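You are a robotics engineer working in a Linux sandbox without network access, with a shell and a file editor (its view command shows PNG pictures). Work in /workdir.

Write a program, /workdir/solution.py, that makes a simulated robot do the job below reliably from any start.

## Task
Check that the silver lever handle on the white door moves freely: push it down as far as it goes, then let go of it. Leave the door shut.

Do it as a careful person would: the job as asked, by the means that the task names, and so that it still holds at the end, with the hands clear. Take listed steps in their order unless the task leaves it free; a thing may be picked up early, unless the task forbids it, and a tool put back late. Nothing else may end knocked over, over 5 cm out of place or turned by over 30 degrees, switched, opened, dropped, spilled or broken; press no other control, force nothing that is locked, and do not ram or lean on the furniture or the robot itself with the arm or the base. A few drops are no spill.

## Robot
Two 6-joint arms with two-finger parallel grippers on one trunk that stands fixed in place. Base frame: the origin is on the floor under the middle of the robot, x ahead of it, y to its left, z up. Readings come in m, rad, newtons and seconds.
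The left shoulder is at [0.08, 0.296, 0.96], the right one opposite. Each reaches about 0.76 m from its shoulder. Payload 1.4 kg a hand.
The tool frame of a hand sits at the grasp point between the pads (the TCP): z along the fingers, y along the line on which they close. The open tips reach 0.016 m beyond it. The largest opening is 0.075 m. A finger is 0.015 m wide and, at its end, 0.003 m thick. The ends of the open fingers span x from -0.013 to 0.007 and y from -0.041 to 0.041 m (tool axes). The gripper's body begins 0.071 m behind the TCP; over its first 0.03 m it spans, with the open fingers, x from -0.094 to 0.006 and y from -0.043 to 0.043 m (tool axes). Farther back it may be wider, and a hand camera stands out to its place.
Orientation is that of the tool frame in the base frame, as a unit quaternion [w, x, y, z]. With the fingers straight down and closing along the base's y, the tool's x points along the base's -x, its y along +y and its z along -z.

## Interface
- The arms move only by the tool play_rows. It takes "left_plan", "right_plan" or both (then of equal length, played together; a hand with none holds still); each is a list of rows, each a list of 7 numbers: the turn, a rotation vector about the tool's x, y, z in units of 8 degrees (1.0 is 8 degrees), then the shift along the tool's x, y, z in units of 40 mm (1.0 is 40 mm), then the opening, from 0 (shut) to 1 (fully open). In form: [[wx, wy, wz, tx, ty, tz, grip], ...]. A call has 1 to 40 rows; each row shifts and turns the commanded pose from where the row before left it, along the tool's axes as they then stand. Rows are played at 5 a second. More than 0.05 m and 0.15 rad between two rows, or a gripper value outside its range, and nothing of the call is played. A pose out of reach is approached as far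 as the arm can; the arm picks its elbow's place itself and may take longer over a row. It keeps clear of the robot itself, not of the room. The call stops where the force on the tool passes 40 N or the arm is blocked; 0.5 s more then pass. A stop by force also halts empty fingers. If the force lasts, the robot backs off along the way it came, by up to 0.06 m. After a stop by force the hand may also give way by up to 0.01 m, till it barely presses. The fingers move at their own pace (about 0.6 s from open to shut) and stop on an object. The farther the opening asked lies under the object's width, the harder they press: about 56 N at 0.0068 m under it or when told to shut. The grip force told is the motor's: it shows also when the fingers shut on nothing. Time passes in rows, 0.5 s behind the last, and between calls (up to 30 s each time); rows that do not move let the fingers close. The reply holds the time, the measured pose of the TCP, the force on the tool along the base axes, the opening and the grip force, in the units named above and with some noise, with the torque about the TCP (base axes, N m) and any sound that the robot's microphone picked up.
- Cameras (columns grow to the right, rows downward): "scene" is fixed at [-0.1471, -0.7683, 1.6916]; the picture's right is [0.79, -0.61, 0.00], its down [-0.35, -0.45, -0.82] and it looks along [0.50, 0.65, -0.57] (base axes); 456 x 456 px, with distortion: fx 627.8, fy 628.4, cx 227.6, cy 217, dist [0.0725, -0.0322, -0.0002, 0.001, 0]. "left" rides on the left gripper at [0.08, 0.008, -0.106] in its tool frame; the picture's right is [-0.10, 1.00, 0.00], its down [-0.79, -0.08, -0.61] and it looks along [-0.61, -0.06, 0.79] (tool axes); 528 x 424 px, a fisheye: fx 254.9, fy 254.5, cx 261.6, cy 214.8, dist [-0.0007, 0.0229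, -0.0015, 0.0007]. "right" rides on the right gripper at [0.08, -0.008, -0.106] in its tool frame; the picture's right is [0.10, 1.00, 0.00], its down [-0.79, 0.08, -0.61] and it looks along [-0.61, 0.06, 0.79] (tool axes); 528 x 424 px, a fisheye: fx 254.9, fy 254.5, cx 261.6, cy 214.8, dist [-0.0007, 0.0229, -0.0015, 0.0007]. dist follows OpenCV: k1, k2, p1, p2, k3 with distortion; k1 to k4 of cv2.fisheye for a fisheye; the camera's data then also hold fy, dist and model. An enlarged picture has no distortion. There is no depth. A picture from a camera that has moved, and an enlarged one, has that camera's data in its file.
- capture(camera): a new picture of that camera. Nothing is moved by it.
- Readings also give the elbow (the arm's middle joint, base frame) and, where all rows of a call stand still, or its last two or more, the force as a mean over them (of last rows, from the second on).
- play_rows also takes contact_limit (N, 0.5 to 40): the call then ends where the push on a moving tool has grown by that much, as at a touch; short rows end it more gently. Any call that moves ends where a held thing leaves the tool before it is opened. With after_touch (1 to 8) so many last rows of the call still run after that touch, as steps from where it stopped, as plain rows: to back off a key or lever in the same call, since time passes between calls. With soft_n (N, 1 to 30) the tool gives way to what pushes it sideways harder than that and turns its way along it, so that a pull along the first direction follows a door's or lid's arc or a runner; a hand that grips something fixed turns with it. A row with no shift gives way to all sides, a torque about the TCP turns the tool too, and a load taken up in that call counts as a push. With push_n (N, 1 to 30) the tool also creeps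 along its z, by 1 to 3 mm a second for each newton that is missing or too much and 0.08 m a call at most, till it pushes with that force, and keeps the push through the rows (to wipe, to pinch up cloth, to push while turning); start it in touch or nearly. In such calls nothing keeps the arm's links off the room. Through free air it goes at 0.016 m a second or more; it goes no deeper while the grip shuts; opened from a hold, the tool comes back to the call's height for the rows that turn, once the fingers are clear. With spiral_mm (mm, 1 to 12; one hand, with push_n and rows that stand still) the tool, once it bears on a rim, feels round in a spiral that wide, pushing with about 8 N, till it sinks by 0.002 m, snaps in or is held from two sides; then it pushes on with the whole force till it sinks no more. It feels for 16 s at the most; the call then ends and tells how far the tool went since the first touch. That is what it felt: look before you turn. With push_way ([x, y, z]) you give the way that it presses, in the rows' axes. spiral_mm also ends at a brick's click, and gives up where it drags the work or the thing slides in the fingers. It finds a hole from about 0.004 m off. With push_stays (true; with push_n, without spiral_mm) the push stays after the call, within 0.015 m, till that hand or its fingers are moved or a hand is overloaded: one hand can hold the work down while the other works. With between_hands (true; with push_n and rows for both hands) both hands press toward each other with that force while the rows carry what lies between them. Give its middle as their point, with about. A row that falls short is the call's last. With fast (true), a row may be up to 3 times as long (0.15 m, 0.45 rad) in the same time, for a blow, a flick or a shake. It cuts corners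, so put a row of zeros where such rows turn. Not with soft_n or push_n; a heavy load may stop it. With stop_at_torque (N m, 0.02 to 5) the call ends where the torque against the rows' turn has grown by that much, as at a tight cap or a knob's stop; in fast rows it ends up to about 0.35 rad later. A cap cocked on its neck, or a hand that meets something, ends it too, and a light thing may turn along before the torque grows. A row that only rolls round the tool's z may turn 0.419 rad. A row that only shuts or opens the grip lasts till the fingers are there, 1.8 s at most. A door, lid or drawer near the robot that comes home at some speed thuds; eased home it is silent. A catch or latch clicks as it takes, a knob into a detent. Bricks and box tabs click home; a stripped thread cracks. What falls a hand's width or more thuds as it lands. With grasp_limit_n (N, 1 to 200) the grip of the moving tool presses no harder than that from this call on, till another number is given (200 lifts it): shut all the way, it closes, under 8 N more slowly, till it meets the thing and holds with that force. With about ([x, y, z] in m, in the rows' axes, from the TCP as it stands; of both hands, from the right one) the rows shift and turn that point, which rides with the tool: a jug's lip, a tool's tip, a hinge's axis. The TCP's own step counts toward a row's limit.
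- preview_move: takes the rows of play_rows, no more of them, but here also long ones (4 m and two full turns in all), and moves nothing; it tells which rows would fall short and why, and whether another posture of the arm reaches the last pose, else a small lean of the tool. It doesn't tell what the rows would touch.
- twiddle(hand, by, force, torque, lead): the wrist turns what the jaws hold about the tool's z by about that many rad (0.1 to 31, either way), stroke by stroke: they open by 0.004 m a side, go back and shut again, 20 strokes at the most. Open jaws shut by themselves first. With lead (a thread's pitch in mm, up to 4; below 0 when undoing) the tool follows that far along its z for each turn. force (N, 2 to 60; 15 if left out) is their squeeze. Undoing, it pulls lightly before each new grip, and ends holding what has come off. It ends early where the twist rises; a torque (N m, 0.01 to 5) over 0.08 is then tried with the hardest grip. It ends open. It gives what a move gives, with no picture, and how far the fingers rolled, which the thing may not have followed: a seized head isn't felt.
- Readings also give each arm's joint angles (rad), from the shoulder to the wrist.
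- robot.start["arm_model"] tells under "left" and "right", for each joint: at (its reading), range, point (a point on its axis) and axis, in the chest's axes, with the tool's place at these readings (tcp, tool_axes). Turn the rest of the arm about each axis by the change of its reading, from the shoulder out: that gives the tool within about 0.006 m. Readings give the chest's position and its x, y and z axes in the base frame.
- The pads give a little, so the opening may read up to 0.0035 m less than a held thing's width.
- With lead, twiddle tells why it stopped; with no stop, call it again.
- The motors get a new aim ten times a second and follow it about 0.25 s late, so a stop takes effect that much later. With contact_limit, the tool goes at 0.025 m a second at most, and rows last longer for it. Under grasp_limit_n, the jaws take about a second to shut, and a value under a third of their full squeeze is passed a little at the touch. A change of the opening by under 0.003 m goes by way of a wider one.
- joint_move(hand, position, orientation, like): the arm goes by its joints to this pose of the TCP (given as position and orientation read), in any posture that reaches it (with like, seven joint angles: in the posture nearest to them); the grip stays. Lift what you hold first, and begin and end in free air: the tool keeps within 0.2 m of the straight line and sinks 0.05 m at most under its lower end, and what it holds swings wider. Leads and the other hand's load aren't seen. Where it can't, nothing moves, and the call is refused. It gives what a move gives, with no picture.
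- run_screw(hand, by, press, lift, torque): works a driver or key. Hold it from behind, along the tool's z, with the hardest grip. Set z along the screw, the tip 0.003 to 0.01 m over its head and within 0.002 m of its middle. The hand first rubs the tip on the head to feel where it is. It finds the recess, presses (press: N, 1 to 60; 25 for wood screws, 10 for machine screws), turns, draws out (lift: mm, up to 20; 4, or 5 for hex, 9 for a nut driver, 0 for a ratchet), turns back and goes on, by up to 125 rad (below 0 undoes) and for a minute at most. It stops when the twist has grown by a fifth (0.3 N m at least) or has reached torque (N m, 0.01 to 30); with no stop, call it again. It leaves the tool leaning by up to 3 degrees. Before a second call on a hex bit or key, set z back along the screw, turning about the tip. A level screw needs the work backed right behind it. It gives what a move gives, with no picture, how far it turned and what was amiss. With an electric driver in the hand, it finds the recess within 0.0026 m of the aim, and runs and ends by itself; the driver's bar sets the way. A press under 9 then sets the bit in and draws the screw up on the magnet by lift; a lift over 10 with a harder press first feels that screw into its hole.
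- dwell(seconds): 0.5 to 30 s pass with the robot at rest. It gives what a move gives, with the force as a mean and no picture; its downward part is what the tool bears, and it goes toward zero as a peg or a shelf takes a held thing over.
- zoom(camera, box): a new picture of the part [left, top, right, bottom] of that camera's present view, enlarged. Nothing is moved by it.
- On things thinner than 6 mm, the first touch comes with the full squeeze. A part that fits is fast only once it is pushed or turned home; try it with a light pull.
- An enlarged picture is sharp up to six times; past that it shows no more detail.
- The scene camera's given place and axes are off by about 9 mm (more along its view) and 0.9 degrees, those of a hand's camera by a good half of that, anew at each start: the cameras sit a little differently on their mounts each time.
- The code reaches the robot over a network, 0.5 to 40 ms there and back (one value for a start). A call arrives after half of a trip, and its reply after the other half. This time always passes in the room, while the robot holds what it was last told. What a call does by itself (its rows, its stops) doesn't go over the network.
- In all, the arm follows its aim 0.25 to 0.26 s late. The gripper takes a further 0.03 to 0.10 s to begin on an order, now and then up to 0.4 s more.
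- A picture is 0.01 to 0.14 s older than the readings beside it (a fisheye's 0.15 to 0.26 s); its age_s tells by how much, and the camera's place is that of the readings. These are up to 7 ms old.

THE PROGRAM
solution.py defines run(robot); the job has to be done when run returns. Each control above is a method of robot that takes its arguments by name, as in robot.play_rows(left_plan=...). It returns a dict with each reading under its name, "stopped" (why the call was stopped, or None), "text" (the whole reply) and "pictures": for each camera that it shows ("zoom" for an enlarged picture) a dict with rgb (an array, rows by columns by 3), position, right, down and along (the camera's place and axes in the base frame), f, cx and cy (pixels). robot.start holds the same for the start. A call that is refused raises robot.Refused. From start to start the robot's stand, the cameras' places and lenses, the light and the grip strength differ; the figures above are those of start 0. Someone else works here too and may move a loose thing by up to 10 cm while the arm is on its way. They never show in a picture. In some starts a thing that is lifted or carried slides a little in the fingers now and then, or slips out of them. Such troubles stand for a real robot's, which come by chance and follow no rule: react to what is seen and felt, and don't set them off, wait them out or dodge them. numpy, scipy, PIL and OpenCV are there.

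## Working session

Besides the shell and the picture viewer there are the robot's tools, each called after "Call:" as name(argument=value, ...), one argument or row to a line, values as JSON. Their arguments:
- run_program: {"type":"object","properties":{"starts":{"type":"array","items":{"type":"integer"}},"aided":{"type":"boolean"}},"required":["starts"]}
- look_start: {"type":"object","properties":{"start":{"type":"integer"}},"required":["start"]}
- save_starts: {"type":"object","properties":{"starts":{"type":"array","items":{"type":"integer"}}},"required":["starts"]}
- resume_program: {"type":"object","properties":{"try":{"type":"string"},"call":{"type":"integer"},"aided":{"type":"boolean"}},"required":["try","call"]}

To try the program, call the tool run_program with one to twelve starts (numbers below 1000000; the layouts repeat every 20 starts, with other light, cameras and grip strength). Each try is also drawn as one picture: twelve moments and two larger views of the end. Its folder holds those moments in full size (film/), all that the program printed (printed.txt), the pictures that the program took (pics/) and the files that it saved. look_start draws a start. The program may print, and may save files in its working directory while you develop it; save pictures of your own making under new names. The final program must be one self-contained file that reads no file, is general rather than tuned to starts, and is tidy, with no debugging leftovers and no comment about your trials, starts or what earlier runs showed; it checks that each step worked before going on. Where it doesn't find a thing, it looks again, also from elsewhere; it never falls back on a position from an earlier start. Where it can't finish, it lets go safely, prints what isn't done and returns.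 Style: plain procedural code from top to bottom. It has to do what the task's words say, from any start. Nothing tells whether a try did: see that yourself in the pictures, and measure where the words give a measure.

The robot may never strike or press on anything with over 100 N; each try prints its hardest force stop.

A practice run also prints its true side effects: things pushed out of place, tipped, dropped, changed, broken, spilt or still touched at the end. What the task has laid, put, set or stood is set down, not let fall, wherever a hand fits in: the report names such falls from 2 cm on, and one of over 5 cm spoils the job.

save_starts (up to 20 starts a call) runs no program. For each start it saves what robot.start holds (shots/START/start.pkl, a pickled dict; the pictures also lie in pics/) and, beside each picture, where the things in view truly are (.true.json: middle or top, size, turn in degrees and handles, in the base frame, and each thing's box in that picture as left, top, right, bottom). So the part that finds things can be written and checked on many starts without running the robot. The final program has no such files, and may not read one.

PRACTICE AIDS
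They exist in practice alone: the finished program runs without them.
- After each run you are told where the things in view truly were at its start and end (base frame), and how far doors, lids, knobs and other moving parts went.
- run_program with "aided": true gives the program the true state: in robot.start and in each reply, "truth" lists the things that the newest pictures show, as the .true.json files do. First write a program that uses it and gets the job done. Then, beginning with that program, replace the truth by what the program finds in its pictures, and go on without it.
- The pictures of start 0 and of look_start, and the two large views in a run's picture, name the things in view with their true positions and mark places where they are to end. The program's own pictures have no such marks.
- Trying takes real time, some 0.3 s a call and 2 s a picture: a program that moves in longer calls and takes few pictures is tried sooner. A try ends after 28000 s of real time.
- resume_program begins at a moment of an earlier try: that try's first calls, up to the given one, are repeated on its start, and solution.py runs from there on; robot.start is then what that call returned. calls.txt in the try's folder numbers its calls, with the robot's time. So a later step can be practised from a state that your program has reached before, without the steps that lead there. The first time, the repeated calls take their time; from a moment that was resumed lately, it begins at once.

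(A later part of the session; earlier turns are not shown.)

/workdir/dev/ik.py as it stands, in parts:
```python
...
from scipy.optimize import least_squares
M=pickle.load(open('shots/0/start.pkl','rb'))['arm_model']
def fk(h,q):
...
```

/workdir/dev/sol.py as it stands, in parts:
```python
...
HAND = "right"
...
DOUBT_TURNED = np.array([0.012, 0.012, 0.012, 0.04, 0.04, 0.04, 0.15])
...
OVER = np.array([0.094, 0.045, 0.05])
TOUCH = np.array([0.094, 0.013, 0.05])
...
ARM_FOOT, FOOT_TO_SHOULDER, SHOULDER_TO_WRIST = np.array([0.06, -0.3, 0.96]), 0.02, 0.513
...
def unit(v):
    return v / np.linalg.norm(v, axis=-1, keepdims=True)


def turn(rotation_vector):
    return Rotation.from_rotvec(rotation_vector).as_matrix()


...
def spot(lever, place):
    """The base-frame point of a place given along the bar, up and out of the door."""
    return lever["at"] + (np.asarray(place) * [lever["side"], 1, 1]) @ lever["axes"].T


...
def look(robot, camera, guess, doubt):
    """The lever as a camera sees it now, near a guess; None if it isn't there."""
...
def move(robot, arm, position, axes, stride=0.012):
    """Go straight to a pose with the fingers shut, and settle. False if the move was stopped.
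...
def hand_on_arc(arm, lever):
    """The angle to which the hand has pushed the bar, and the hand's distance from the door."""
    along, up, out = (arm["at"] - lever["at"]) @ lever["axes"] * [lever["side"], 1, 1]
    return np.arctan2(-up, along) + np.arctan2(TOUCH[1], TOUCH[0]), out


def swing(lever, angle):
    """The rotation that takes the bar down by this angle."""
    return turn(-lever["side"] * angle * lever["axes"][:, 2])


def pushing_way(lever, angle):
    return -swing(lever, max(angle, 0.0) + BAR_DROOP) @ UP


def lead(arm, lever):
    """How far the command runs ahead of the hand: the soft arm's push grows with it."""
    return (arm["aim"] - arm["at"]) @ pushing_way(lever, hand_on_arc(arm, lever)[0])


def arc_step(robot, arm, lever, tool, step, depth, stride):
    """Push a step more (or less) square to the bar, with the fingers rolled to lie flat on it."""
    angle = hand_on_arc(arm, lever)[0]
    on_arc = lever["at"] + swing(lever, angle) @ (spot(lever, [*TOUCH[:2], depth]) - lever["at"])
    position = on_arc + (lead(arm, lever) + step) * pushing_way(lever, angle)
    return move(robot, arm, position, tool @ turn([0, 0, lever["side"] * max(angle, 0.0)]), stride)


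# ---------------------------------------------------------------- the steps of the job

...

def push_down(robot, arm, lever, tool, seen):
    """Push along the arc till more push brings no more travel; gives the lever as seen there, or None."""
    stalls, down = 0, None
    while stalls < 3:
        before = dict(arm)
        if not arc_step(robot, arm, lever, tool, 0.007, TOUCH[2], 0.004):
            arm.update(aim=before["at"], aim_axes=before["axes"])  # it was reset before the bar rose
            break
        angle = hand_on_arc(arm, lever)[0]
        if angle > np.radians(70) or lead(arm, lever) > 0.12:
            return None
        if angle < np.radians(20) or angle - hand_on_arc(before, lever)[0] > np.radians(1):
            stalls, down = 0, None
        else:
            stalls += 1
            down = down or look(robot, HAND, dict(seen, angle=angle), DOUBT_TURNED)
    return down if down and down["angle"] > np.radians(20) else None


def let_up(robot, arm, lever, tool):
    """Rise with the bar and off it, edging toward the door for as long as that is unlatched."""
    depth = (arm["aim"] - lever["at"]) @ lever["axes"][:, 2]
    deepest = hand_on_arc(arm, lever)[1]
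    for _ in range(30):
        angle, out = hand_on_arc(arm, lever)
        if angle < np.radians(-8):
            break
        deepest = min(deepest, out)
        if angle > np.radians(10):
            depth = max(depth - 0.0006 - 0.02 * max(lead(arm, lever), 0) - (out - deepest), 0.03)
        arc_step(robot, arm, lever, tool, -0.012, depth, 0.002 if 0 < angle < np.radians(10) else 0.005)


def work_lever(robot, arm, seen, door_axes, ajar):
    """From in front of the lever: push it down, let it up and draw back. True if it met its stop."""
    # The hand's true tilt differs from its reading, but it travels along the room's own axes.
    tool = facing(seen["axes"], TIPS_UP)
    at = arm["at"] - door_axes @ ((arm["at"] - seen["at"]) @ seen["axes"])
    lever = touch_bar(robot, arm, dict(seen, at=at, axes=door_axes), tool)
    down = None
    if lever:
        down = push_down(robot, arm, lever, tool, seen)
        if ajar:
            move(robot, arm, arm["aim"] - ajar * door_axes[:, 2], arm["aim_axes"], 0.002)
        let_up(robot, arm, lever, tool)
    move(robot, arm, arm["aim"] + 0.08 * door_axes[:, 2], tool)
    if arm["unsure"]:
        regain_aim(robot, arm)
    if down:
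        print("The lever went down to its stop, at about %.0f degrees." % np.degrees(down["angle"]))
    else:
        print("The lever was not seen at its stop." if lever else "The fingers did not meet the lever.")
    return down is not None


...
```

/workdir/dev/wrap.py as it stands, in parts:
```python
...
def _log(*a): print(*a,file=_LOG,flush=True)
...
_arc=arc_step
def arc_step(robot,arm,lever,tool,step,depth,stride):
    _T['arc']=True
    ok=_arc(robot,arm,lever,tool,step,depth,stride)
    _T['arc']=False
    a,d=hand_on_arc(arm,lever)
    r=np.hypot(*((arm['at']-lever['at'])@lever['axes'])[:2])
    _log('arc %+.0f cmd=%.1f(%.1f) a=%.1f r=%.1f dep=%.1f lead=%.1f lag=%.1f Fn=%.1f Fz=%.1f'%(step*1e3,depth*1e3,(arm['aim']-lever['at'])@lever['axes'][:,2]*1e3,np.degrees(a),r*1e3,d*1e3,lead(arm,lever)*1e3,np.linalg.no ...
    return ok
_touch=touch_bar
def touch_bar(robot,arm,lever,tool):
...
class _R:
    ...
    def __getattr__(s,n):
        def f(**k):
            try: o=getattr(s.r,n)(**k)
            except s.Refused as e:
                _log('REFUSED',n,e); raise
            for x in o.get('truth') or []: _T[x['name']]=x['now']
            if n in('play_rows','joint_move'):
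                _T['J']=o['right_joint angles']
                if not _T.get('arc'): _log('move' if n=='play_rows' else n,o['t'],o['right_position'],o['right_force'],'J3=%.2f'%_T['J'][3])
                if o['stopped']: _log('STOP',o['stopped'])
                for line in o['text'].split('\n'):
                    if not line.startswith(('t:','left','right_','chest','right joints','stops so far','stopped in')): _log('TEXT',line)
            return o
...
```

```bash
cd /workdir; sed -i "s#open('shots/0#open('/workdir/shots/0#" dev/ik.py; cat runs/012_start9/log.txt | cut -c1-220; echo; grep -vE "^(fit|move)" runs/012_start22/log.txt | cut -c1-220; echo;  grep -vE "^(fit)" runs/012_start12/log.txt | cut -c1-220
```

```text
fit radial q=0.69 ang=-0.0 at [0.7036 0.0675 1.0348] d [-2.2 -6.5 -6.3] rot [1.1 4.3 0. ] side -1
fit zoom q=0.71 ang=-0.0 at [0.7039 0.0669 1.0345] d [-1.5 -6.7 -5.9] rot [ 0.9  4.7 -0.1] side -1
move 8.8 [0.5111, -0.056, 1.0043] [-3.2, -1.6, 2.4] J3=2.31
fit fisheye q=0.83 ang=0.0 at [0.6999 0.0785 0.9953] d [-10.5 -37.2  -6.4] rot [-0.5 -1.9 -3.6] side -1
fit zoom q=0.84 ang=0.0 at [0.6996 0.0791 0.9956] d [-11.  -36.9  -6.5] rot [-0.6 -1.6 -3.4] side -1
move 12.5 [0.5651, 0.0348, 1.0063] [-4.4, -3.4, 0.4] J3=1.89
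fit fisheye q=0.82 ang=0.0 at [0.6962 0.0818 0.9972] d [-4.4  1.3  0.6] rot [-0.3 -0.1  0.1] side -1
fit zoom q=0.84 ang=0.0 at [0.6959 0.0819 0.9979] d [-4.8  2.   0.7] rot [-0.3 -0.4  0. ] side -1
move 15.6 [0.5499, 0.0748, 1.037] [0.0, -0.3, -3.1] J3=1.80
move 18.5 [0.5909, 0.1155, 1.0554] [-4.8, -4.5, -0.1] J3=1.45
move 20.2 [0.5923, 0.1169, 1.0435] [0.6, -0.4, 1.8] J3=1.46
move 21.6 [0.5924, 0.1171, 1.0354] [-0.4, -0.4, 2.0] J3=1.47
move 22.9 [0.5924, 0.1174, 1.0317] [0.5, -0.3, 2.4] J3=1.48
move 24.2 [0.5926, 0.1179, 1.0315] [-0.3, -0.6, 3.0] J3=1.48
touch dz=15.2 lead=23.0 place [-94.4  28.2  49.8] true 0.0
arc +7 cmd=50.0(50.0) a=-0.1 r=93.4 dep=49.5 lead=29.8 lag=29.8 Fn=1.6 Fz=3.8 true=0.2 door=-0.0 J3=1.48
arc +7 cmd=50.0(50.0) a=2.3 r=93.0 dep=49.0 lead=32.5 lag=32.6 Fn=1.9 Fz=4.2 true=2.5 door=-0.0 J3=1.48
arc +7 cmd=50.0(50.0) a=4.5 r=92.6 dep=48.8 lead=35.3 lag=35.4 Fn=2.3 Fz=4.0 true=4.6 door=-0.0 J3=1.49
arc +7 cmd=50.0(50.0) a=7.3 r=92.5 dep=48.8 lead=37.1 lag=37.3 Fn=1.3 Fz=3.5 true=7.3 door=-0.0 J3=1.49
arc +7 cmd=50.0(50.0) a=10.7 r=92.6 dep=48.4 lead=38.2 lag=38.3 Fn=1.8 Fz=3.3 true=10.6 door=-0.0 J3=1.49
arc +7 cmd=50.0(50.0) a=14.0 r=92.8 dep=48.0 lead=39.2 lag=39.4 Fn=5.0 Fz=3.7 true=13.5 door=-0.0 J3=1.50
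arc +7 cmd=50.0(50.0) a=17.5 r=93.1 dep=47.9 lead=40.1 lag=40.2 Fn=7.1 Fz=4.5 true=16.9 door=-0.0 J3=1.50
arc +7 cmd=50.0(50.0) a=21.6 r=93.4 dep=47.6 lead=40.2 lag=40.4 Fn=8.6 Fz=3.4 true=20.6 door=-0.0 J3=1.50
arc +7 cmd=50.0(50.0) a=26.3 r=93.6 dep=47.9 lead=39.2 lag=39.4 Fn=7.9 Fz=3.9 true=25.1 door=-0.0 J3=1.51
arc +7 cmd=50.0(50.0) a=30.9 r=94.3 dep=47.6 lead=38.6 lag=38.8 Fn=8.4 Fz=4.1 true=29.4 door=-0.0 J3=1.51
arc +7 cmd=50.0(50.0) a=35.9 r=94.7 dep=47.8 lead=37.6 lag=37.7 Fn=5.9 Fz=2.2 true=34.3 door=-0.0 J3=1.51
arc +7 cmd=50.0(50.0) a=39.2 r=95.4 dep=47.6 lead=39.5 lag=39.5 Fn=10.6 Fz=3.7 true=37.0 door=-0.0 J3=1.51
arc +7 cmd=50.0(50.0) a=42.6 r=96.1 dep=47.2 lead=41.4 lag=41.5 Fn=17.4 Fz=3.7 true=40.0 door=-0.0 J3=1.50
arc +7 cmd=50.0(50.0) a=42.9 r=96.9 dep=46.8 lead=48.4 lag=48.5 Fn=16.3 Fz=3.8 true=40.0 door=-0.0 J3=1.50
fit fisheye q=0.62 ang=39.3 at [0.7047 0.0712 0.9986] d [14.   0.9  1. ] rot [1.1 0.5 0.3] side -1
fit zoom q=0.75 ang=38.3 at [0.7044 0.0709 0.9992] d [14.   1.   1.1] rot [2.2 0.5 0.4] side -1
arc +7 cmd=50.0(50.0) a=43.4 r=97.1 dep=46.5 lead=55.2 lag=55.4 Fn=21.4 Fz=5.7 true=40.0 door=-0.0 J3=1.49
arc +7 cmd=50.0(50.0) a=43.5 r=96.9 dep=46.8 lead=62.6 lag=62.7 Fn=19.2 Fz=5.5 true=40.0 door=-0.0 J3=1.49
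arc -12 cmd=48.1(48.1) a=43.2 r=97.3 dep=46.8 lead=51.8 lag=51.9 Fn=8.9 Fz=2.9 true=39.9 door=-0.0 J3=1.49
arc -12 cmd=46.4(46.4) a=42.9 r=97.8 dep=46.6 lead=41.0 lag=41.1 Fn=17.8 Fz=0.2 true=40.0 door=-0.0 J3=1.49
STOP stopped in row 3 (right hand): the force on the tool passed its limit at 40 N (the readings are from after the stop); the commanded pose is now the measured one
arc -12 cmd=45.0(46.2) a=33.9 r=111.5 dep=46.2 lead=0.0 lag=0.0 Fn=3.4 Fz=0.5 true=30.5 door=-0.0 J3=1.50
arc -12 cmd=44.4(44.4) a=26.8 r=100.1 dep=40.5 lead=1.0 lag=4.2 Fn=1.1 Fz=-0.6 true=24.7 door=-0.0 J3=1.46
arc -12 cmd=43.8(43.8) a=20.4 r=98.0 dep=39.5 lead=0.3 lag=4.3 Fn=1.6 Fz=-1.5 true=19.1 door=-0.0 J3=1.45
arc -12 cmd=43.2(43.2) a=14.7 r=95.7 dep=38.7 lead=-2.2 lag=5.6 Fn=0.4 Fz=-1.8 true=14.3 door=-0.0 J3=1.43
arc -12 cmd=42.6(42.6) a=7.1 r=92.9 dep=38.2 lead=-2.4 lag=8.1 Fn=1.7 Fz=0.1 true=7.6 door=-0.0 J3=1.41
arc -12 cmd=42.6(42.6) a=-0.0 r=88.9 dep=38.5 lead=-4.4 lag=11.7 Fn=0.6 Fz=-0.4 true=1.9 door=-0.0 J3=1.39
TEXT heard: thud
arc -12 cmd=42.6(42.6) a=-3.6 r=84.6 dep=38.5 lead=-14.1 lag=18.6 Fn=-0.4 Fz=-1.7 true=-0.0 door=-0.0 J3=1.36
arc -12 cmd=42.6(42.6) a=-8.4 r=83.2 dep=38.4 lead=-23.6 lag=27.5 Fn=-0.6 Fz=-2.7 true=-0.0 door=0.0 J3=1.33
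move 64.2 [0.5544, 0.0612, 1.0502] [4.0, 3.5, -0.2] J3=1.79
joint_move 65.0 [0.5545, 0.0613, 1.0497] [-5.0, -2.4, -0.3] J3=1.79
move 66.9 [0.563, 0.0415, 1.0114] [0.6, 0.0, 2.6] J3=1.88
fit fisheye q=0.78 ang=0.1 at [0.6972 0.0792 0.9977] d [ 2.8 -0.1  0.7] rot [ 0.  -0.2  0.1] side -1
fit zoom q=0.79 ang=0.5 at [0.6965 0.0794 0.9977] d [ 2.5 -0.1  1.7] rot [-0.1  0.6  0.2] side -1
move 70.6 [0.502, -0.0329, 0.9681] [3.4, 1.3, -4.1] J3=2.33
move 75.5 [0.3942, -0.2945, 0.8858] [-3.1, 1.1, -0.6] J3=1.64

touch dz=8.4 lead=24.2 place [-93.8  21.4  49.9] true 0.0
arc +7 cmd=50.0(50.0) a=1.5 r=92.3 dep=49.8 lead=28.1 lag=28.2 Fn=1.9 Fz=2.5 true=1.5 door=-0.0 J3=1.40
arc +7 cmd=50.0(50.0) a=3.6 r=91.7 dep=49.4 lead=30.8 lag=31.0 Fn=2.1 Fz=3.7 true=3.5 door=-0.0 J3=1.40
arc +7 cmd=50.0(50.0) a=6.6 r=91.6 dep=48.9 lead=32.2 lag=32.4 Fn=2.1 Fz=3.0 true=6.2 door=-0.0 J3=1.41
arc +7 cmd=50.0(50.0) a=10.4 r=91.2 dep=48.2 lead=32.0 lag=32.4 Fn=1.5 Fz=3.2 true=9.6 door=-0.0 J3=1.41
arc +7 cmd=50.0(50.0) a=12.5 r=91.4 dep=48.2 lead=34.7 lag=34.9 Fn=2.0 Fz=2.8 true=11.4 door=-0.0 J3=1.41
arc +7 cmd=50.0(50.0) a=15.5 r=91.4 dep=47.9 lead=35.9 lag=36.2 Fn=3.0 Fz=3.5 true=13.9 door=-0.0 J3=1.42
arc +7 cmd=50.0(50.0) a=19.4 r=91.7 dep=48.0 lead=35.8 lag=36.1 Fn=4.4 Fz=3.4 true=17.4 door=-0.0 J3=1.42
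arc +7 cmd=50.0(50.0) a=24.5 r=92.2 dep=47.8 lead=33.9 lag=34.2 Fn=8.9 Fz=3.1 true=21.8 door=-0.0 J3=1.42
arc +7 cmd=50.0(50.0) a=29.3 r=92.6 dep=47.5 lead=32.6 lag=32.9 Fn=8.7 Fz=3.9 true=25.8 door=-0.0 J3=1.43
arc +7 cmd=50.0(50.0) a=33.8 r=93.5 dep=47.5 lead=32.0 lag=32.1 Fn=10.0 Fz=3.0 true=29.9 door=-0.0 J3=1.43
arc +7 cmd=50.0(50.0) a=38.4 r=94.4 dep=47.4 lead=31.5 lag=31.6 Fn=9.1 Fz=3.0 true=33.8 door=-0.0 J3=1.43
arc +7 cmd=50.0(50.0) a=41.8 r=94.9 dep=47.2 lead=33.0 lag=33.1 Fn=10.2 Fz=2.7 true=36.7 door=-0.0 J3=1.43
arc +7 cmd=50.0(50.0) a=45.6 r=95.3 dep=46.8 lead=34.1 lag=34.2 Fn=10.3 Fz=2.9 true=40.0 door=-0.0 J3=1.42
arc +7 cmd=50.0(50.0) a=46.0 r=95.6 dep=46.3 lead=40.7 lag=40.9 Fn=12.3 Fz=3.7 true=40.0 door=-0.0 J3=1.41
arc +7 cmd=50.0(50.0) a=46.3 r=96.2 dep=46.3 lead=47.5 lag=47.7 Fn=16.8 Fz=4.2 true=40.0 door=-0.0 J3=1.41
STOP stopped in row 3 (right hand): the force on the tool passed its limit at 40 N (the readings are from after the stop); the commanded pose is now the measured one
arc +7 cmd=50.0(47.4) a=37.8 r=100.4 dep=47.4 lead=0.0 lag=0.0 Fn=6.2 Fz=3.0 true=33.1 door=-0.0 J3=1.41
arc -12 cmd=45.4(45.4) a=31.8 r=99.7 dep=44.6 lead=14.1 lag=14.4 Fn=2.6 Fz=-0.7 true=27.7 door=-0.0 J3=1.43
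arc -12 cmd=44.5(44.5) a=27.8 r=99.3 dep=43.9 lead=9.8 lag=10.2 Fn=2.5 Fz=-0.5 true=24.1 door=-0.0 J3=1.43
arc -12 cmd=43.7(43.7) a=23.0 r=99.3 dep=43.7 lead=6.6 lag=7.0 Fn=1.8 Fz=-1.2 true=20.1 door=-0.0 J3=1.42
arc -12 cmd=43.0(43.0) a=17.3 r=99.9 dep=42.8 lead=5.2 lag=5.7 Fn=2.1 Fz=-1.5 true=14.9 door=-0.0 J3=1.41
arc -12 cmd=42.3(42.3) a=11.3 r=100.9 dep=41.6 lead=4.6 lag=5.4 Fn=0.9 Fz=-0.9 true=9.7 door=-0.0 J3=1.39
arc -12 cmd=41.6(41.6) a=6.9 r=100.6 dep=41.0 lead=1.3 lag=3.4 Fn=-0.1 Fz=-1.4 true=6.0 door=0.0 J3=1.37
arc -12 cmd=41.6(41.6) a=2.4 r=101.4 dep=41.6 lead=-1.7 lag=4.0 Fn=0.3 Fz=-2.5 true=2.0 door=0.0 J3=1.35
TEXT heard: thud
arc -12 cmd=41.6(41.6) a=-0.1 r=101.0 dep=41.5 lead=-8.0 lag=9.0 Fn=0.9 Fz=-1.7 true=-0.0 door=-0.0 J3=1.33
arc -12 cmd=41.6(41.6) a=-2.0 r=100.7 dep=41.0 lead=-15.2 lag=16.0 Fn=0.9 Fz=-2.8 true=-0.0 door=0.0 J3=1.31
arc -12 cmd=41.6(41.6) a=-7.8 r=103.3 dep=41.8 lead=-14.8 lag=15.4 Fn=-0.4 Fz=-2.7 true=-0.0 door=0.0 J3=1.30
arc -12 cmd=41.6(41.6) a=-13.3 r=104.4 dep=41.2 lead=-13.9 lag=14.6 Fn=-0.3 Fz=-2.5 true=-0.0 door=0.0 J3=1.27
joint_move 70.1 [0.5763, 0.0357, 1.0518] [-1.4, 0.1, 0.2] J3=1.74

move 10.8 [0.5532, -0.0288, 0.9818] [-5.2, -2.8, 1.7] J3=2.10
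move 14.6 [0.6576, 0.0478, 1.0102] [-5.3, -2.9, 0.7] J3=1.34
move 17.4 [0.6445, 0.0842, 1.0439] [-1.2, -1.7, -2.3] J3=1.22
move 20.4 [0.6888, 0.128, 1.0265] [12.8, 8.0, -1.6] J3=0.46
move 22.1 [0.6849, 0.1272, 1.0487] [-5.2, -3.9, -1.0] J3=0.58
move 23.4 [0.6847, 0.1263, 1.0462] [-5.9, -3.3, -0.2] J3=0.61
move 24.7 [0.6841, 0.1264, 1.042] [-5.5, -3.7, 1.2] J3=0.64
move 26.0 [0.6849, 0.1266, 1.0303] [-2.9, -2.3, 1.7] J3=0.66
move 27.3 [0.6854, 0.1272, 1.0227] [-2.6, -0.4, 2.1] J3=0.67
move 28.6 [0.685, 0.1268, 1.0226] [0.1, -1.2, 2.0] J3=0.70
move 29.9 [0.6857, 0.1282, 1.0228] [-3.6, -2.0, 2.6] J3=0.70
touch dz=-4.7 lead=26.8 place [-94.    8.3  49.3] true 0.0
arc +7 cmd=50.0(50.0) a=0.9 r=92.3 dep=49.2 lead=31.9 lag=32.0 Fn=3.7 Fz=2.1 true=1.1 door=-0.0 J3=0.70
arc +7 cmd=50.0(50.0) a=2.4 r=92.0 dep=49.4 lead=35.7 lag=35.8 Fn=3.4 Fz=4.2 true=2.6 door=-0.0 J3=0.72
arc +7 cmd=50.0(50.0) a=5.9 r=91.7 dep=48.9 lead=36.2 lag=36.5 Fn=2.4 Fz=2.7 true=6.2 door=0.0 J3=0.72
arc +7 cmd=50.0(50.0) a=9.3 r=91.4 dep=48.2 lead=36.8 lag=37.1 Fn=6.4 Fz=3.6 true=9.6 door=-0.0 J3=0.72
arc +7 cmd=50.0(50.0) a=11.8 r=91.2 dep=47.4 lead=38.7 lag=39.0 Fn=4.8 Fz=3.0 true=12.1 door=-0.0 J3=0.72
arc +7 cmd=50.0(50.0) a=15.0 r=90.4 dep=46.7 lead=39.4 lag=39.9 Fn=7.2 Fz=3.7 true=15.3 door=-0.0 J3=0.72
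arc +7 cmd=50.0(50.0) a=17.6 r=90.4 dep=46.0 lead=41.1 lag=41.6 Fn=5.6 Fz=3.4 true=18.0 door=-0.0 J3=0.72
arc +7 cmd=50.0(50.0) a=20.7 r=89.9 dep=45.2 lead=41.8 lag=42.4 Fn=8.7 Fz=3.4 true=20.8 door=-0.0 J3=0.71
arc +7 cmd=50.0(50.0) a=21.9 r=90.1 dep=45.1 lead=45.4 lag=45.9 Fn=4.7 Fz=3.2 true=22.1 door=-0.0 J3=0.72
arc +7 cmd=50.0(50.0) a=25.4 r=90.1 dep=44.5 lead=45.4 lag=46.2 Fn=7.7 Fz=3.4 true=25.5 door=-0.0 J3=0.71
arc +7 cmd=50.0(50.0) a=28.7 r=90.2 dep=43.6 lead=45.9 lag=46.7 Fn=8.8 Fz=4.8 true=28.7 door=-0.0 J3=0.69
arc +7 cmd=50.0(50.0) a=31.7 r=90.0 dep=42.6 lead=46.8 lag=47.8 Fn=9.6 Fz=3.5 true=31.3 door=-0.0 J3=0.68
arc +7 cmd=50.0(50.0) a=33.9 r=90.2 dep=42.2 lead=49.0 lag=49.9 Fn=7.0 Fz=4.2 true=33.5 door=-0.0 J3=0.67
arc +7 cmd=50.0(50.0) a=37.0 r=89.9 dep=41.4 lead=49.7 lag=50.8 Fn=8.5 Fz=3.0 true=36.4 door=-0.0 J3=0.64
arc +7 cmd=50.0(50.0) a=39.7 r=90.0 dep=40.3 lead=50.9 lag=52.2 Fn=5.8 Fz=4.4 true=39.0 door=-0.0 J3=0.61
arc +7 cmd=50.0(50.0) a=41.0 r=90.0 dep=39.6 lead=54.6 lag=55.8 Fn=5.9 Fz=3.7 true=40.0 door=-0.0 J3=0.59
arc +7 cmd=50.0(50.0) a=41.2 r=89.9 dep=38.8 lead=59.9 lag=61.1 Fn=4.8 Fz=3.7 true=40.0 door=-0.0 J3=0.57
STOP stopped in row 4 (right hand): the arm was blocked (hand on something outside); the commanded pose is now the measured one
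arc +7 cmd=50.0(36.2) a=28.2 r=91.6 dep=36.2 lead=0.0 lag=0.0 Fn=-4.7 Fz=0.8 true=29.2 door=-0.0 J3=0.50
arc -12 cmd=37.8(37.8) a=21.1 r=92.8 dep=35.1 lead=19.4 lag=19.9 Fn=1.6 Fz=1.8 true=21.2 door=-0.0 J3=0.56
arc -12 cmd=36.8(36.8) a=15.1 r=93.5 dep=34.9 lead=16.6 lag=16.9 Fn=-3.0 Fz=-0.3 true=15.6 door=0.0 J3=0.54
arc -12 cmd=35.8(35.8) a=10.1 r=94.4 dep=33.5 lead=12.6 lag=13.0 Fn=-10.1 Fz=0.6 true=10.7 door=0.0 J3=0.45
arc -12 cmd=35.0(36.0) a=4.3 r=97.1 dep=35.0 lead=10.5 lag=10.6 Fn=-0.6 Fz=0.7 true=4.4 door=-0.0 J3=0.45
arc -12 cmd=35.0(38.3) a=0.6 r=98.7 dep=38.2 lead=6.0 lag=6.1 Fn=4.0 Fz=0.2 true=0.5 door=-0.0 J3=0.48
arc -12 cmd=35.0(40.6) a=-0.1 r=99.3 dep=38.5 lead=-2.9 lag=4.3 Fn=-7.6 Fz=0.5 true=-0.0 door=0.0 J3=0.42
arc -12 cmd=35.0(42.1) a=-0.5 r=100.4 dep=41.1 lead=-11.5 lag=12.0 Fn=6.6 Fz=-1.8 true=-0.0 door=-0.0 J3=0.48
arc -12 cmd=35.0(43.6) a=-6.1 r=103.4 dep=42.6 lead=-10.0 lag=10.4 Fn=-2.9 Fz=-2.1 true=-0.0 door=-0.0 J3=0.48
arc -12 cmd=35.0(45.6) a=-6.4 r=102.8 dep=44.0 lead=-16.4 lag=17.0 Fn=-2.7 Fz=-1.3 true=-0.0 door=-0.0 J3=0.50
arc -12 cmd=35.0(46.9) a=-12.8 r=107.4 dep=45.5 lead=-10.3 lag=10.8 Fn=-3.3 Fz=-0.6 true=-0.0 door=-0.0 J3=0.48
move 72.5 [0.6244, 0.0754, 1.0537] [-7.5, -3.8, -1.5] J3=1.39
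joint_move 73.2 [0.6207, 0.0743, 1.0398] [-5.2, -2.4, -1.5] J3=1.42
move 75.1 [0.6539, 0.0513, 1.0164] [-5.0, -2.9, 1.2] J3=1.34
move 78.7 [0.5978, -0.0266, 0.9816] [4.2, 1.3, -2.0] J3=1.87
move 83.6 [0.3918, -0.2955, 0.8866] [-4.2, 0.1, 0.1] J3=1.65
```

```bash
cd /workdir; python3 - <<'E'
s=open('dev/sol.py').read()
a=s.index('def arc_step'); b=s.index('# ---------------------------------------------------------------- the steps')
s=s[:a]+'''def arc_step(robot, arm, lever, tool, step, depth):
    """Push a step more (or less) square to the bar, with the fingers rolled to lie flat on it."""
    angle = hand_on_arc(arm, lever)[0]
    push = (lead(arm, lever) + step) * pushing_way(lever, angle)
    # The arm is stiff along its own line: most of the push that way would only strain the door.
    ahead, outward = unit((arm["at"] - ARM_FOOT) * [1, 1, 0]), lever["axes"][:, 2]
    push -= 0.75 * outward * (push @ ahead) / (outward @ ahead)
    on_arc = lever["at"] + swing(lever, angle) @ (spot(lever, [*TOUCH[:2], depth]) - lever["at"])
    return move(robot, arm, on_arc + push, tool @ turn([0, 0, lever["side"] * max(angle, 0.0)]), 0.004)


def easing(arm, lever):
    """How far to draw back if the fingers bear on the door harder than the joints' friction."""
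    return np.clip(0.0003 * (arm["force"] @ lever["axes"][:, 2] - 9), 0, 0.002)


'''+s[b:]
a=s.index('def push_down'); b=s.index('def work_lever')
s=s[:a]+'''def push_down(robot, arm, lever, tool, seen):
    """Push along the arc till more push brings no more travel.

    Gives the lever as seen at its stop (or None), and the distance from the door last commanded.
    """
    stalls, down, depth = 0, None, TOUCH[2]
    while stalls < 3:
        before = dict(arm)
        depth += easing(arm, lever)
        if not arc_step(robot, arm, lever, tool, 0.007, depth):
            arm.update(aim=before["at"], aim_axes=before["axes"])  # it was reset before the bar rose
            depth = hand_on_arc(arm, lever)[1]
            break
        angle = hand_on_arc(arm, lever)[0]
        if angle > np.radians(70) or lead(arm, lever) > 0.12:
            return None, depth
        if angle < np.radians(20) or angle - hand_on_arc(before, lever)[0] > np.radians(1):
            stalls, down = 0, None
        else:
            stalls += 1
            down = down or look(robot, HAND, dict(seen, angle=angle), DOUBT_TURNED)
    return down if down and down["angle"] > np.radians(20) else None, depth


def let_up(robot, arm, lever, tool, depth):
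    """Rise with the bar and off it, edging toward the door for as long as that is unlatched."""
    deepest = hand_on_arc(arm, lever)[1]
    for _ in range(25):
        angle, out = hand_on_arc(arm, lever)
        if angle < np.radians(5):
            break
        deepest = min(deepest, out)
        depth = max(depth + easing(arm, lever) - 0.001 - (out - deepest), 0.03)
        arc_step(robot, arm, lever, tool, -0.012, depth)
    move(robot, arm, spot(lever, [*OVER[:2], depth]), tool, 0.003)


'''+s[b:]
s=s.replace('''        down = push_down(robot, arm, lever, tool, seen)
        if ajar:
            move(robot, arm, arm["aim"] - ajar * door_axes[:, 2], arm["aim_axes"], 0.002)
        let_up(robot, arm, lever, tool)
''','''        down, depth = push_down(robot, arm, lever, tool, seen)
        let_up(robot, arm, lever, tool, depth)
''')
open('dev/sol.py','w').write(s)
w=open('dev/wrap.py').read()
w=w.replace('step,depth,stride','step,depth')
w=w.replace("""if not _T.get('arc'): _log('move' if n=='play_rows' else n,o['t'],o['right_position'],o['right_force'],'J3=%.2f'%_T['J'][3])""","""if not _T.get('arc'): _log('move' if n=='play_rows' else n,o['t'],o['right_position'],'aim',_T['arm']['aim'].round(4).tolist(),o['right_force'],'J',_T['J'],'true=%s door=%s'%(_T.get('door lever'),_T.get('door')))""")
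w=w.replace("_touch=touch_bar","""_take=take_reading
def take_reading(arm,reading):
    _T['arm']=arm; _take(arm,reading)
_touch=touch_bar""")
open('dev/wrap.py','w').write(w)
E
cat dev/sol.py dev/wrap.py > solution.py
```

```text
(no output)
```

Call:
run_program(
  starts=[9,11,12,16,22,23],
  aided=true,
)

```text
start 9: the program ran to its end; ended at 81 s after 52 calls; force stops 0; side effects: none; picture: runs/013_start9/film.png
truly, at the start (base frame, m): door lever middle [0.675, 0.125, 1.021], turned to -0.0 degrees (shut 0.0, open 40.0); door middle [0.471, 0.33, 0.999], turned to 0.0 degrees (shut 0.0, open 100.0)
truly, at the end (base frame, m): door lever middle [0.675, 0.125, 1.021], turned to -0.0 degrees (shut 0.0, open 40.0); door middle [0.471, 0.33, 0.999], turned to -0.0 degrees (shut 0.0, open 100.0)
truly, parts that move: door lever turns from 0 (shut) to 40 (open) degrees: -0 at the start, -0 to 40 on the way, -0 at the end; door turns from 0 (shut) to 100 (open) degrees: 0 at the start, 0 to 0 on the way, -0 at the end; light switch rocker turns from -7 (shut) to 7 (open) degrees: 7 at the start, 7 to 7 on the way, 7 at the end
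The lever went down to its stop, at about 39 degrees.
Done: the lever moves freely and is back up; the door is shut.

start 11: the program ran to its end; ended at 82 s after 53 calls; force stops 0; side effects: none; picture: runs/013_start11/film.png
truly, at the start (base frame, m): door lever middle [0.71, 0.09, 1.021], turned to -0.0 degrees (shut 0.0, open 40.0); door middle [0.506, 0.294, 0.999], turned to 0.0 degrees (shut 0.0, open 100.0)
truly, at the end (base frame, m): door lever middle [0.71, 0.09, 1.021], turned to -0.0 degrees (shut 0.0, open 40.0); door middle [0.506, 0.294, 0.999], turned to -0.0 degrees (shut 0.0, open 100.0)
truly, parts that move: door lever turns from 0 (shut) to 40 (open) degrees: -0 at the start, -0 to 40 on the way, -0 at the end; door turns from 0 (shut) to 100 (open) degrees: 0 at the start, 0 to 0 on the way, -0 at the end; light switch rocker turns from -7 (shut) to 7 (open) degrees: 7 at the start, 7 to 7 on the way, 7 at the end
The lever went down to its stop, at about 39 degrees.
Done: the lever moves freely and is back up; the door is shut.

start 12: the program ran to its end; ended at 87 s after 55 calls; force stops 0; side effects: none; picture: runs/013_start12/film.png
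truly, at the start (base frame, m): door lever middle [0.746, 0.125, 1.021], turned to -0.0 degrees (shut 0.0, open 40.0); door middle [0.542, 0.33, 0.999], turned to 0.0 degrees (shut 0.0, open 100.0)
truly, at the end (base frame, m): door lever middle [0.746, 0.125, 1.021], turned to -0.0 degrees (shut 0.0, open 40.0); door middle [0.542, 0.33, 0.999], turned to 0.0 degrees (shut 0.0, open 100.0)
truly, parts that move: door lever turns from 0 (shut) to 40 (open) degrees: -0 at the start, -0 to 40 on the way, -0 at the end; door turns from 0 (shut) to 100 (open) degrees: 0 at the start, 0 to 0 on the way, 0 at the end; light switch rocker turns from -7 (shut) to 7 (open) degrees: 7 at the start, 7 to 7 on the way, 7 at the end
The lever went down to its stop, at about 39 degrees.
Done: the lever moves freely and is back up; the door is shut.

start 16: the program ran to its end; ended at 89 s after 56 calls; force stops 0; side effects: none; picture: runs/013_start16/film.png
truly, at the start (base frame, m): door lever middle [0.746, 0.125, 1.021], turned to -0.0 degrees (shut 0.0, open 40.0); door middle [0.542, 0.33, 0.999], turned to 0.0 degrees (shut 0.0, open 100.0)
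truly, at the end (base frame, m): door lever middle [0.746, 0.125, 1.021], turned to -0.0 degrees (shut 0.0, open 40.0); door middle [0.542, 0.33, 0.999], turned to 0.0 degrees (shut 0.0, open 100.0)
truly, parts that move: door lever turns from 0 (shut) to 40 (open) degrees: -0 at the start, -0 to 40 on the way, -0 at the end; door turns from 0 (shut) to 100 (open) degrees: 0 at the start, 0 to 0 on the way, 0 at the end; light switch rocker turns from -7 (shut) to 7 (open) degrees: 7 at the start, 7 to 7 on the way, 7 at the end
The lever went down to its stop, at about 40 degrees.
Done: the lever moves freely and is back up; the door is shut.

start 22: the program ran to its end; ended at 87 s after 56 calls; force stops 0; side effects: none; picture: runs/013_start22/film.png
truly, at the start (base frame, m): door lever middle [0.71, 0.09, 1.021], turned to -0.0 degrees (shut 0.0, open 40.0); door middle [0.506, 0.294, 0.999], turned to 0.0 degrees (shut 0.0, open 100.0)
truly, at the end (base frame, m): door lever middle [0.71, 0.09, 1.021], turned to -0.0 degrees (shut 0.0, open 40.0); door middle [0.506, 0.294, 0.999], turned to -0.0 degrees (shut 0.0, open 100.0)
truly, parts that move: door lever turns from 0 (shut) to 40 (open) degrees: -0 at the start, -0 to 40 on the way, -0 at the end; door turns from 0 (shut) to 100 (open) degrees: 0 at the start, 0 to 0 on the way, -0 at the end; light switch rocker turns from -7 (shut) to 7 (open) degrees: 7 at the start, 7 to 7 on the way, 7 at the end
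The lever went down to its stop, at about 38 degrees.
Done: the lever moves freely and is back up; the door is shut.

start 23: the program ran to its end; ended at 79 s after 51 calls; force stops 0; side effects: none; picture: runs/013_start23/film.png
truly, at the start (base frame, m): door lever middle [0.675, 0.125, 1.021], turned to -0.0 degrees (shut 0.0, open 40.0); door middle [0.471, 0.33, 0.999], turned to 0.0 degrees (shut 0.0, open 100.0)
truly, at the end (base frame, m): door lever middle [0.675, 0.125, 1.021], turned to -0.0 degrees (shut 0.0, open 40.0); door middle [0.471, 0.33, 0.999], turned to 0.0 degrees (shut 0.0, open 100.0)
truly, parts that move: door lever turns from 0 (shut) to 40 (open) degrees: -0 at the start, -0 to 40 on the way, -0 at the end; door turns from 0 (shut) to 100 (open) degrees: 0 at the start, 0 to 0.1 on the way, 0 at the end; light switch rocker turns from -7 (shut) to 7 (open) degrees: 7 at the start, 7 to 7 on the way, 7 at the end
The lever went down to its stop, at about 39 degrees.
Done: the lever moves freely and is back up; the door is shut.
```

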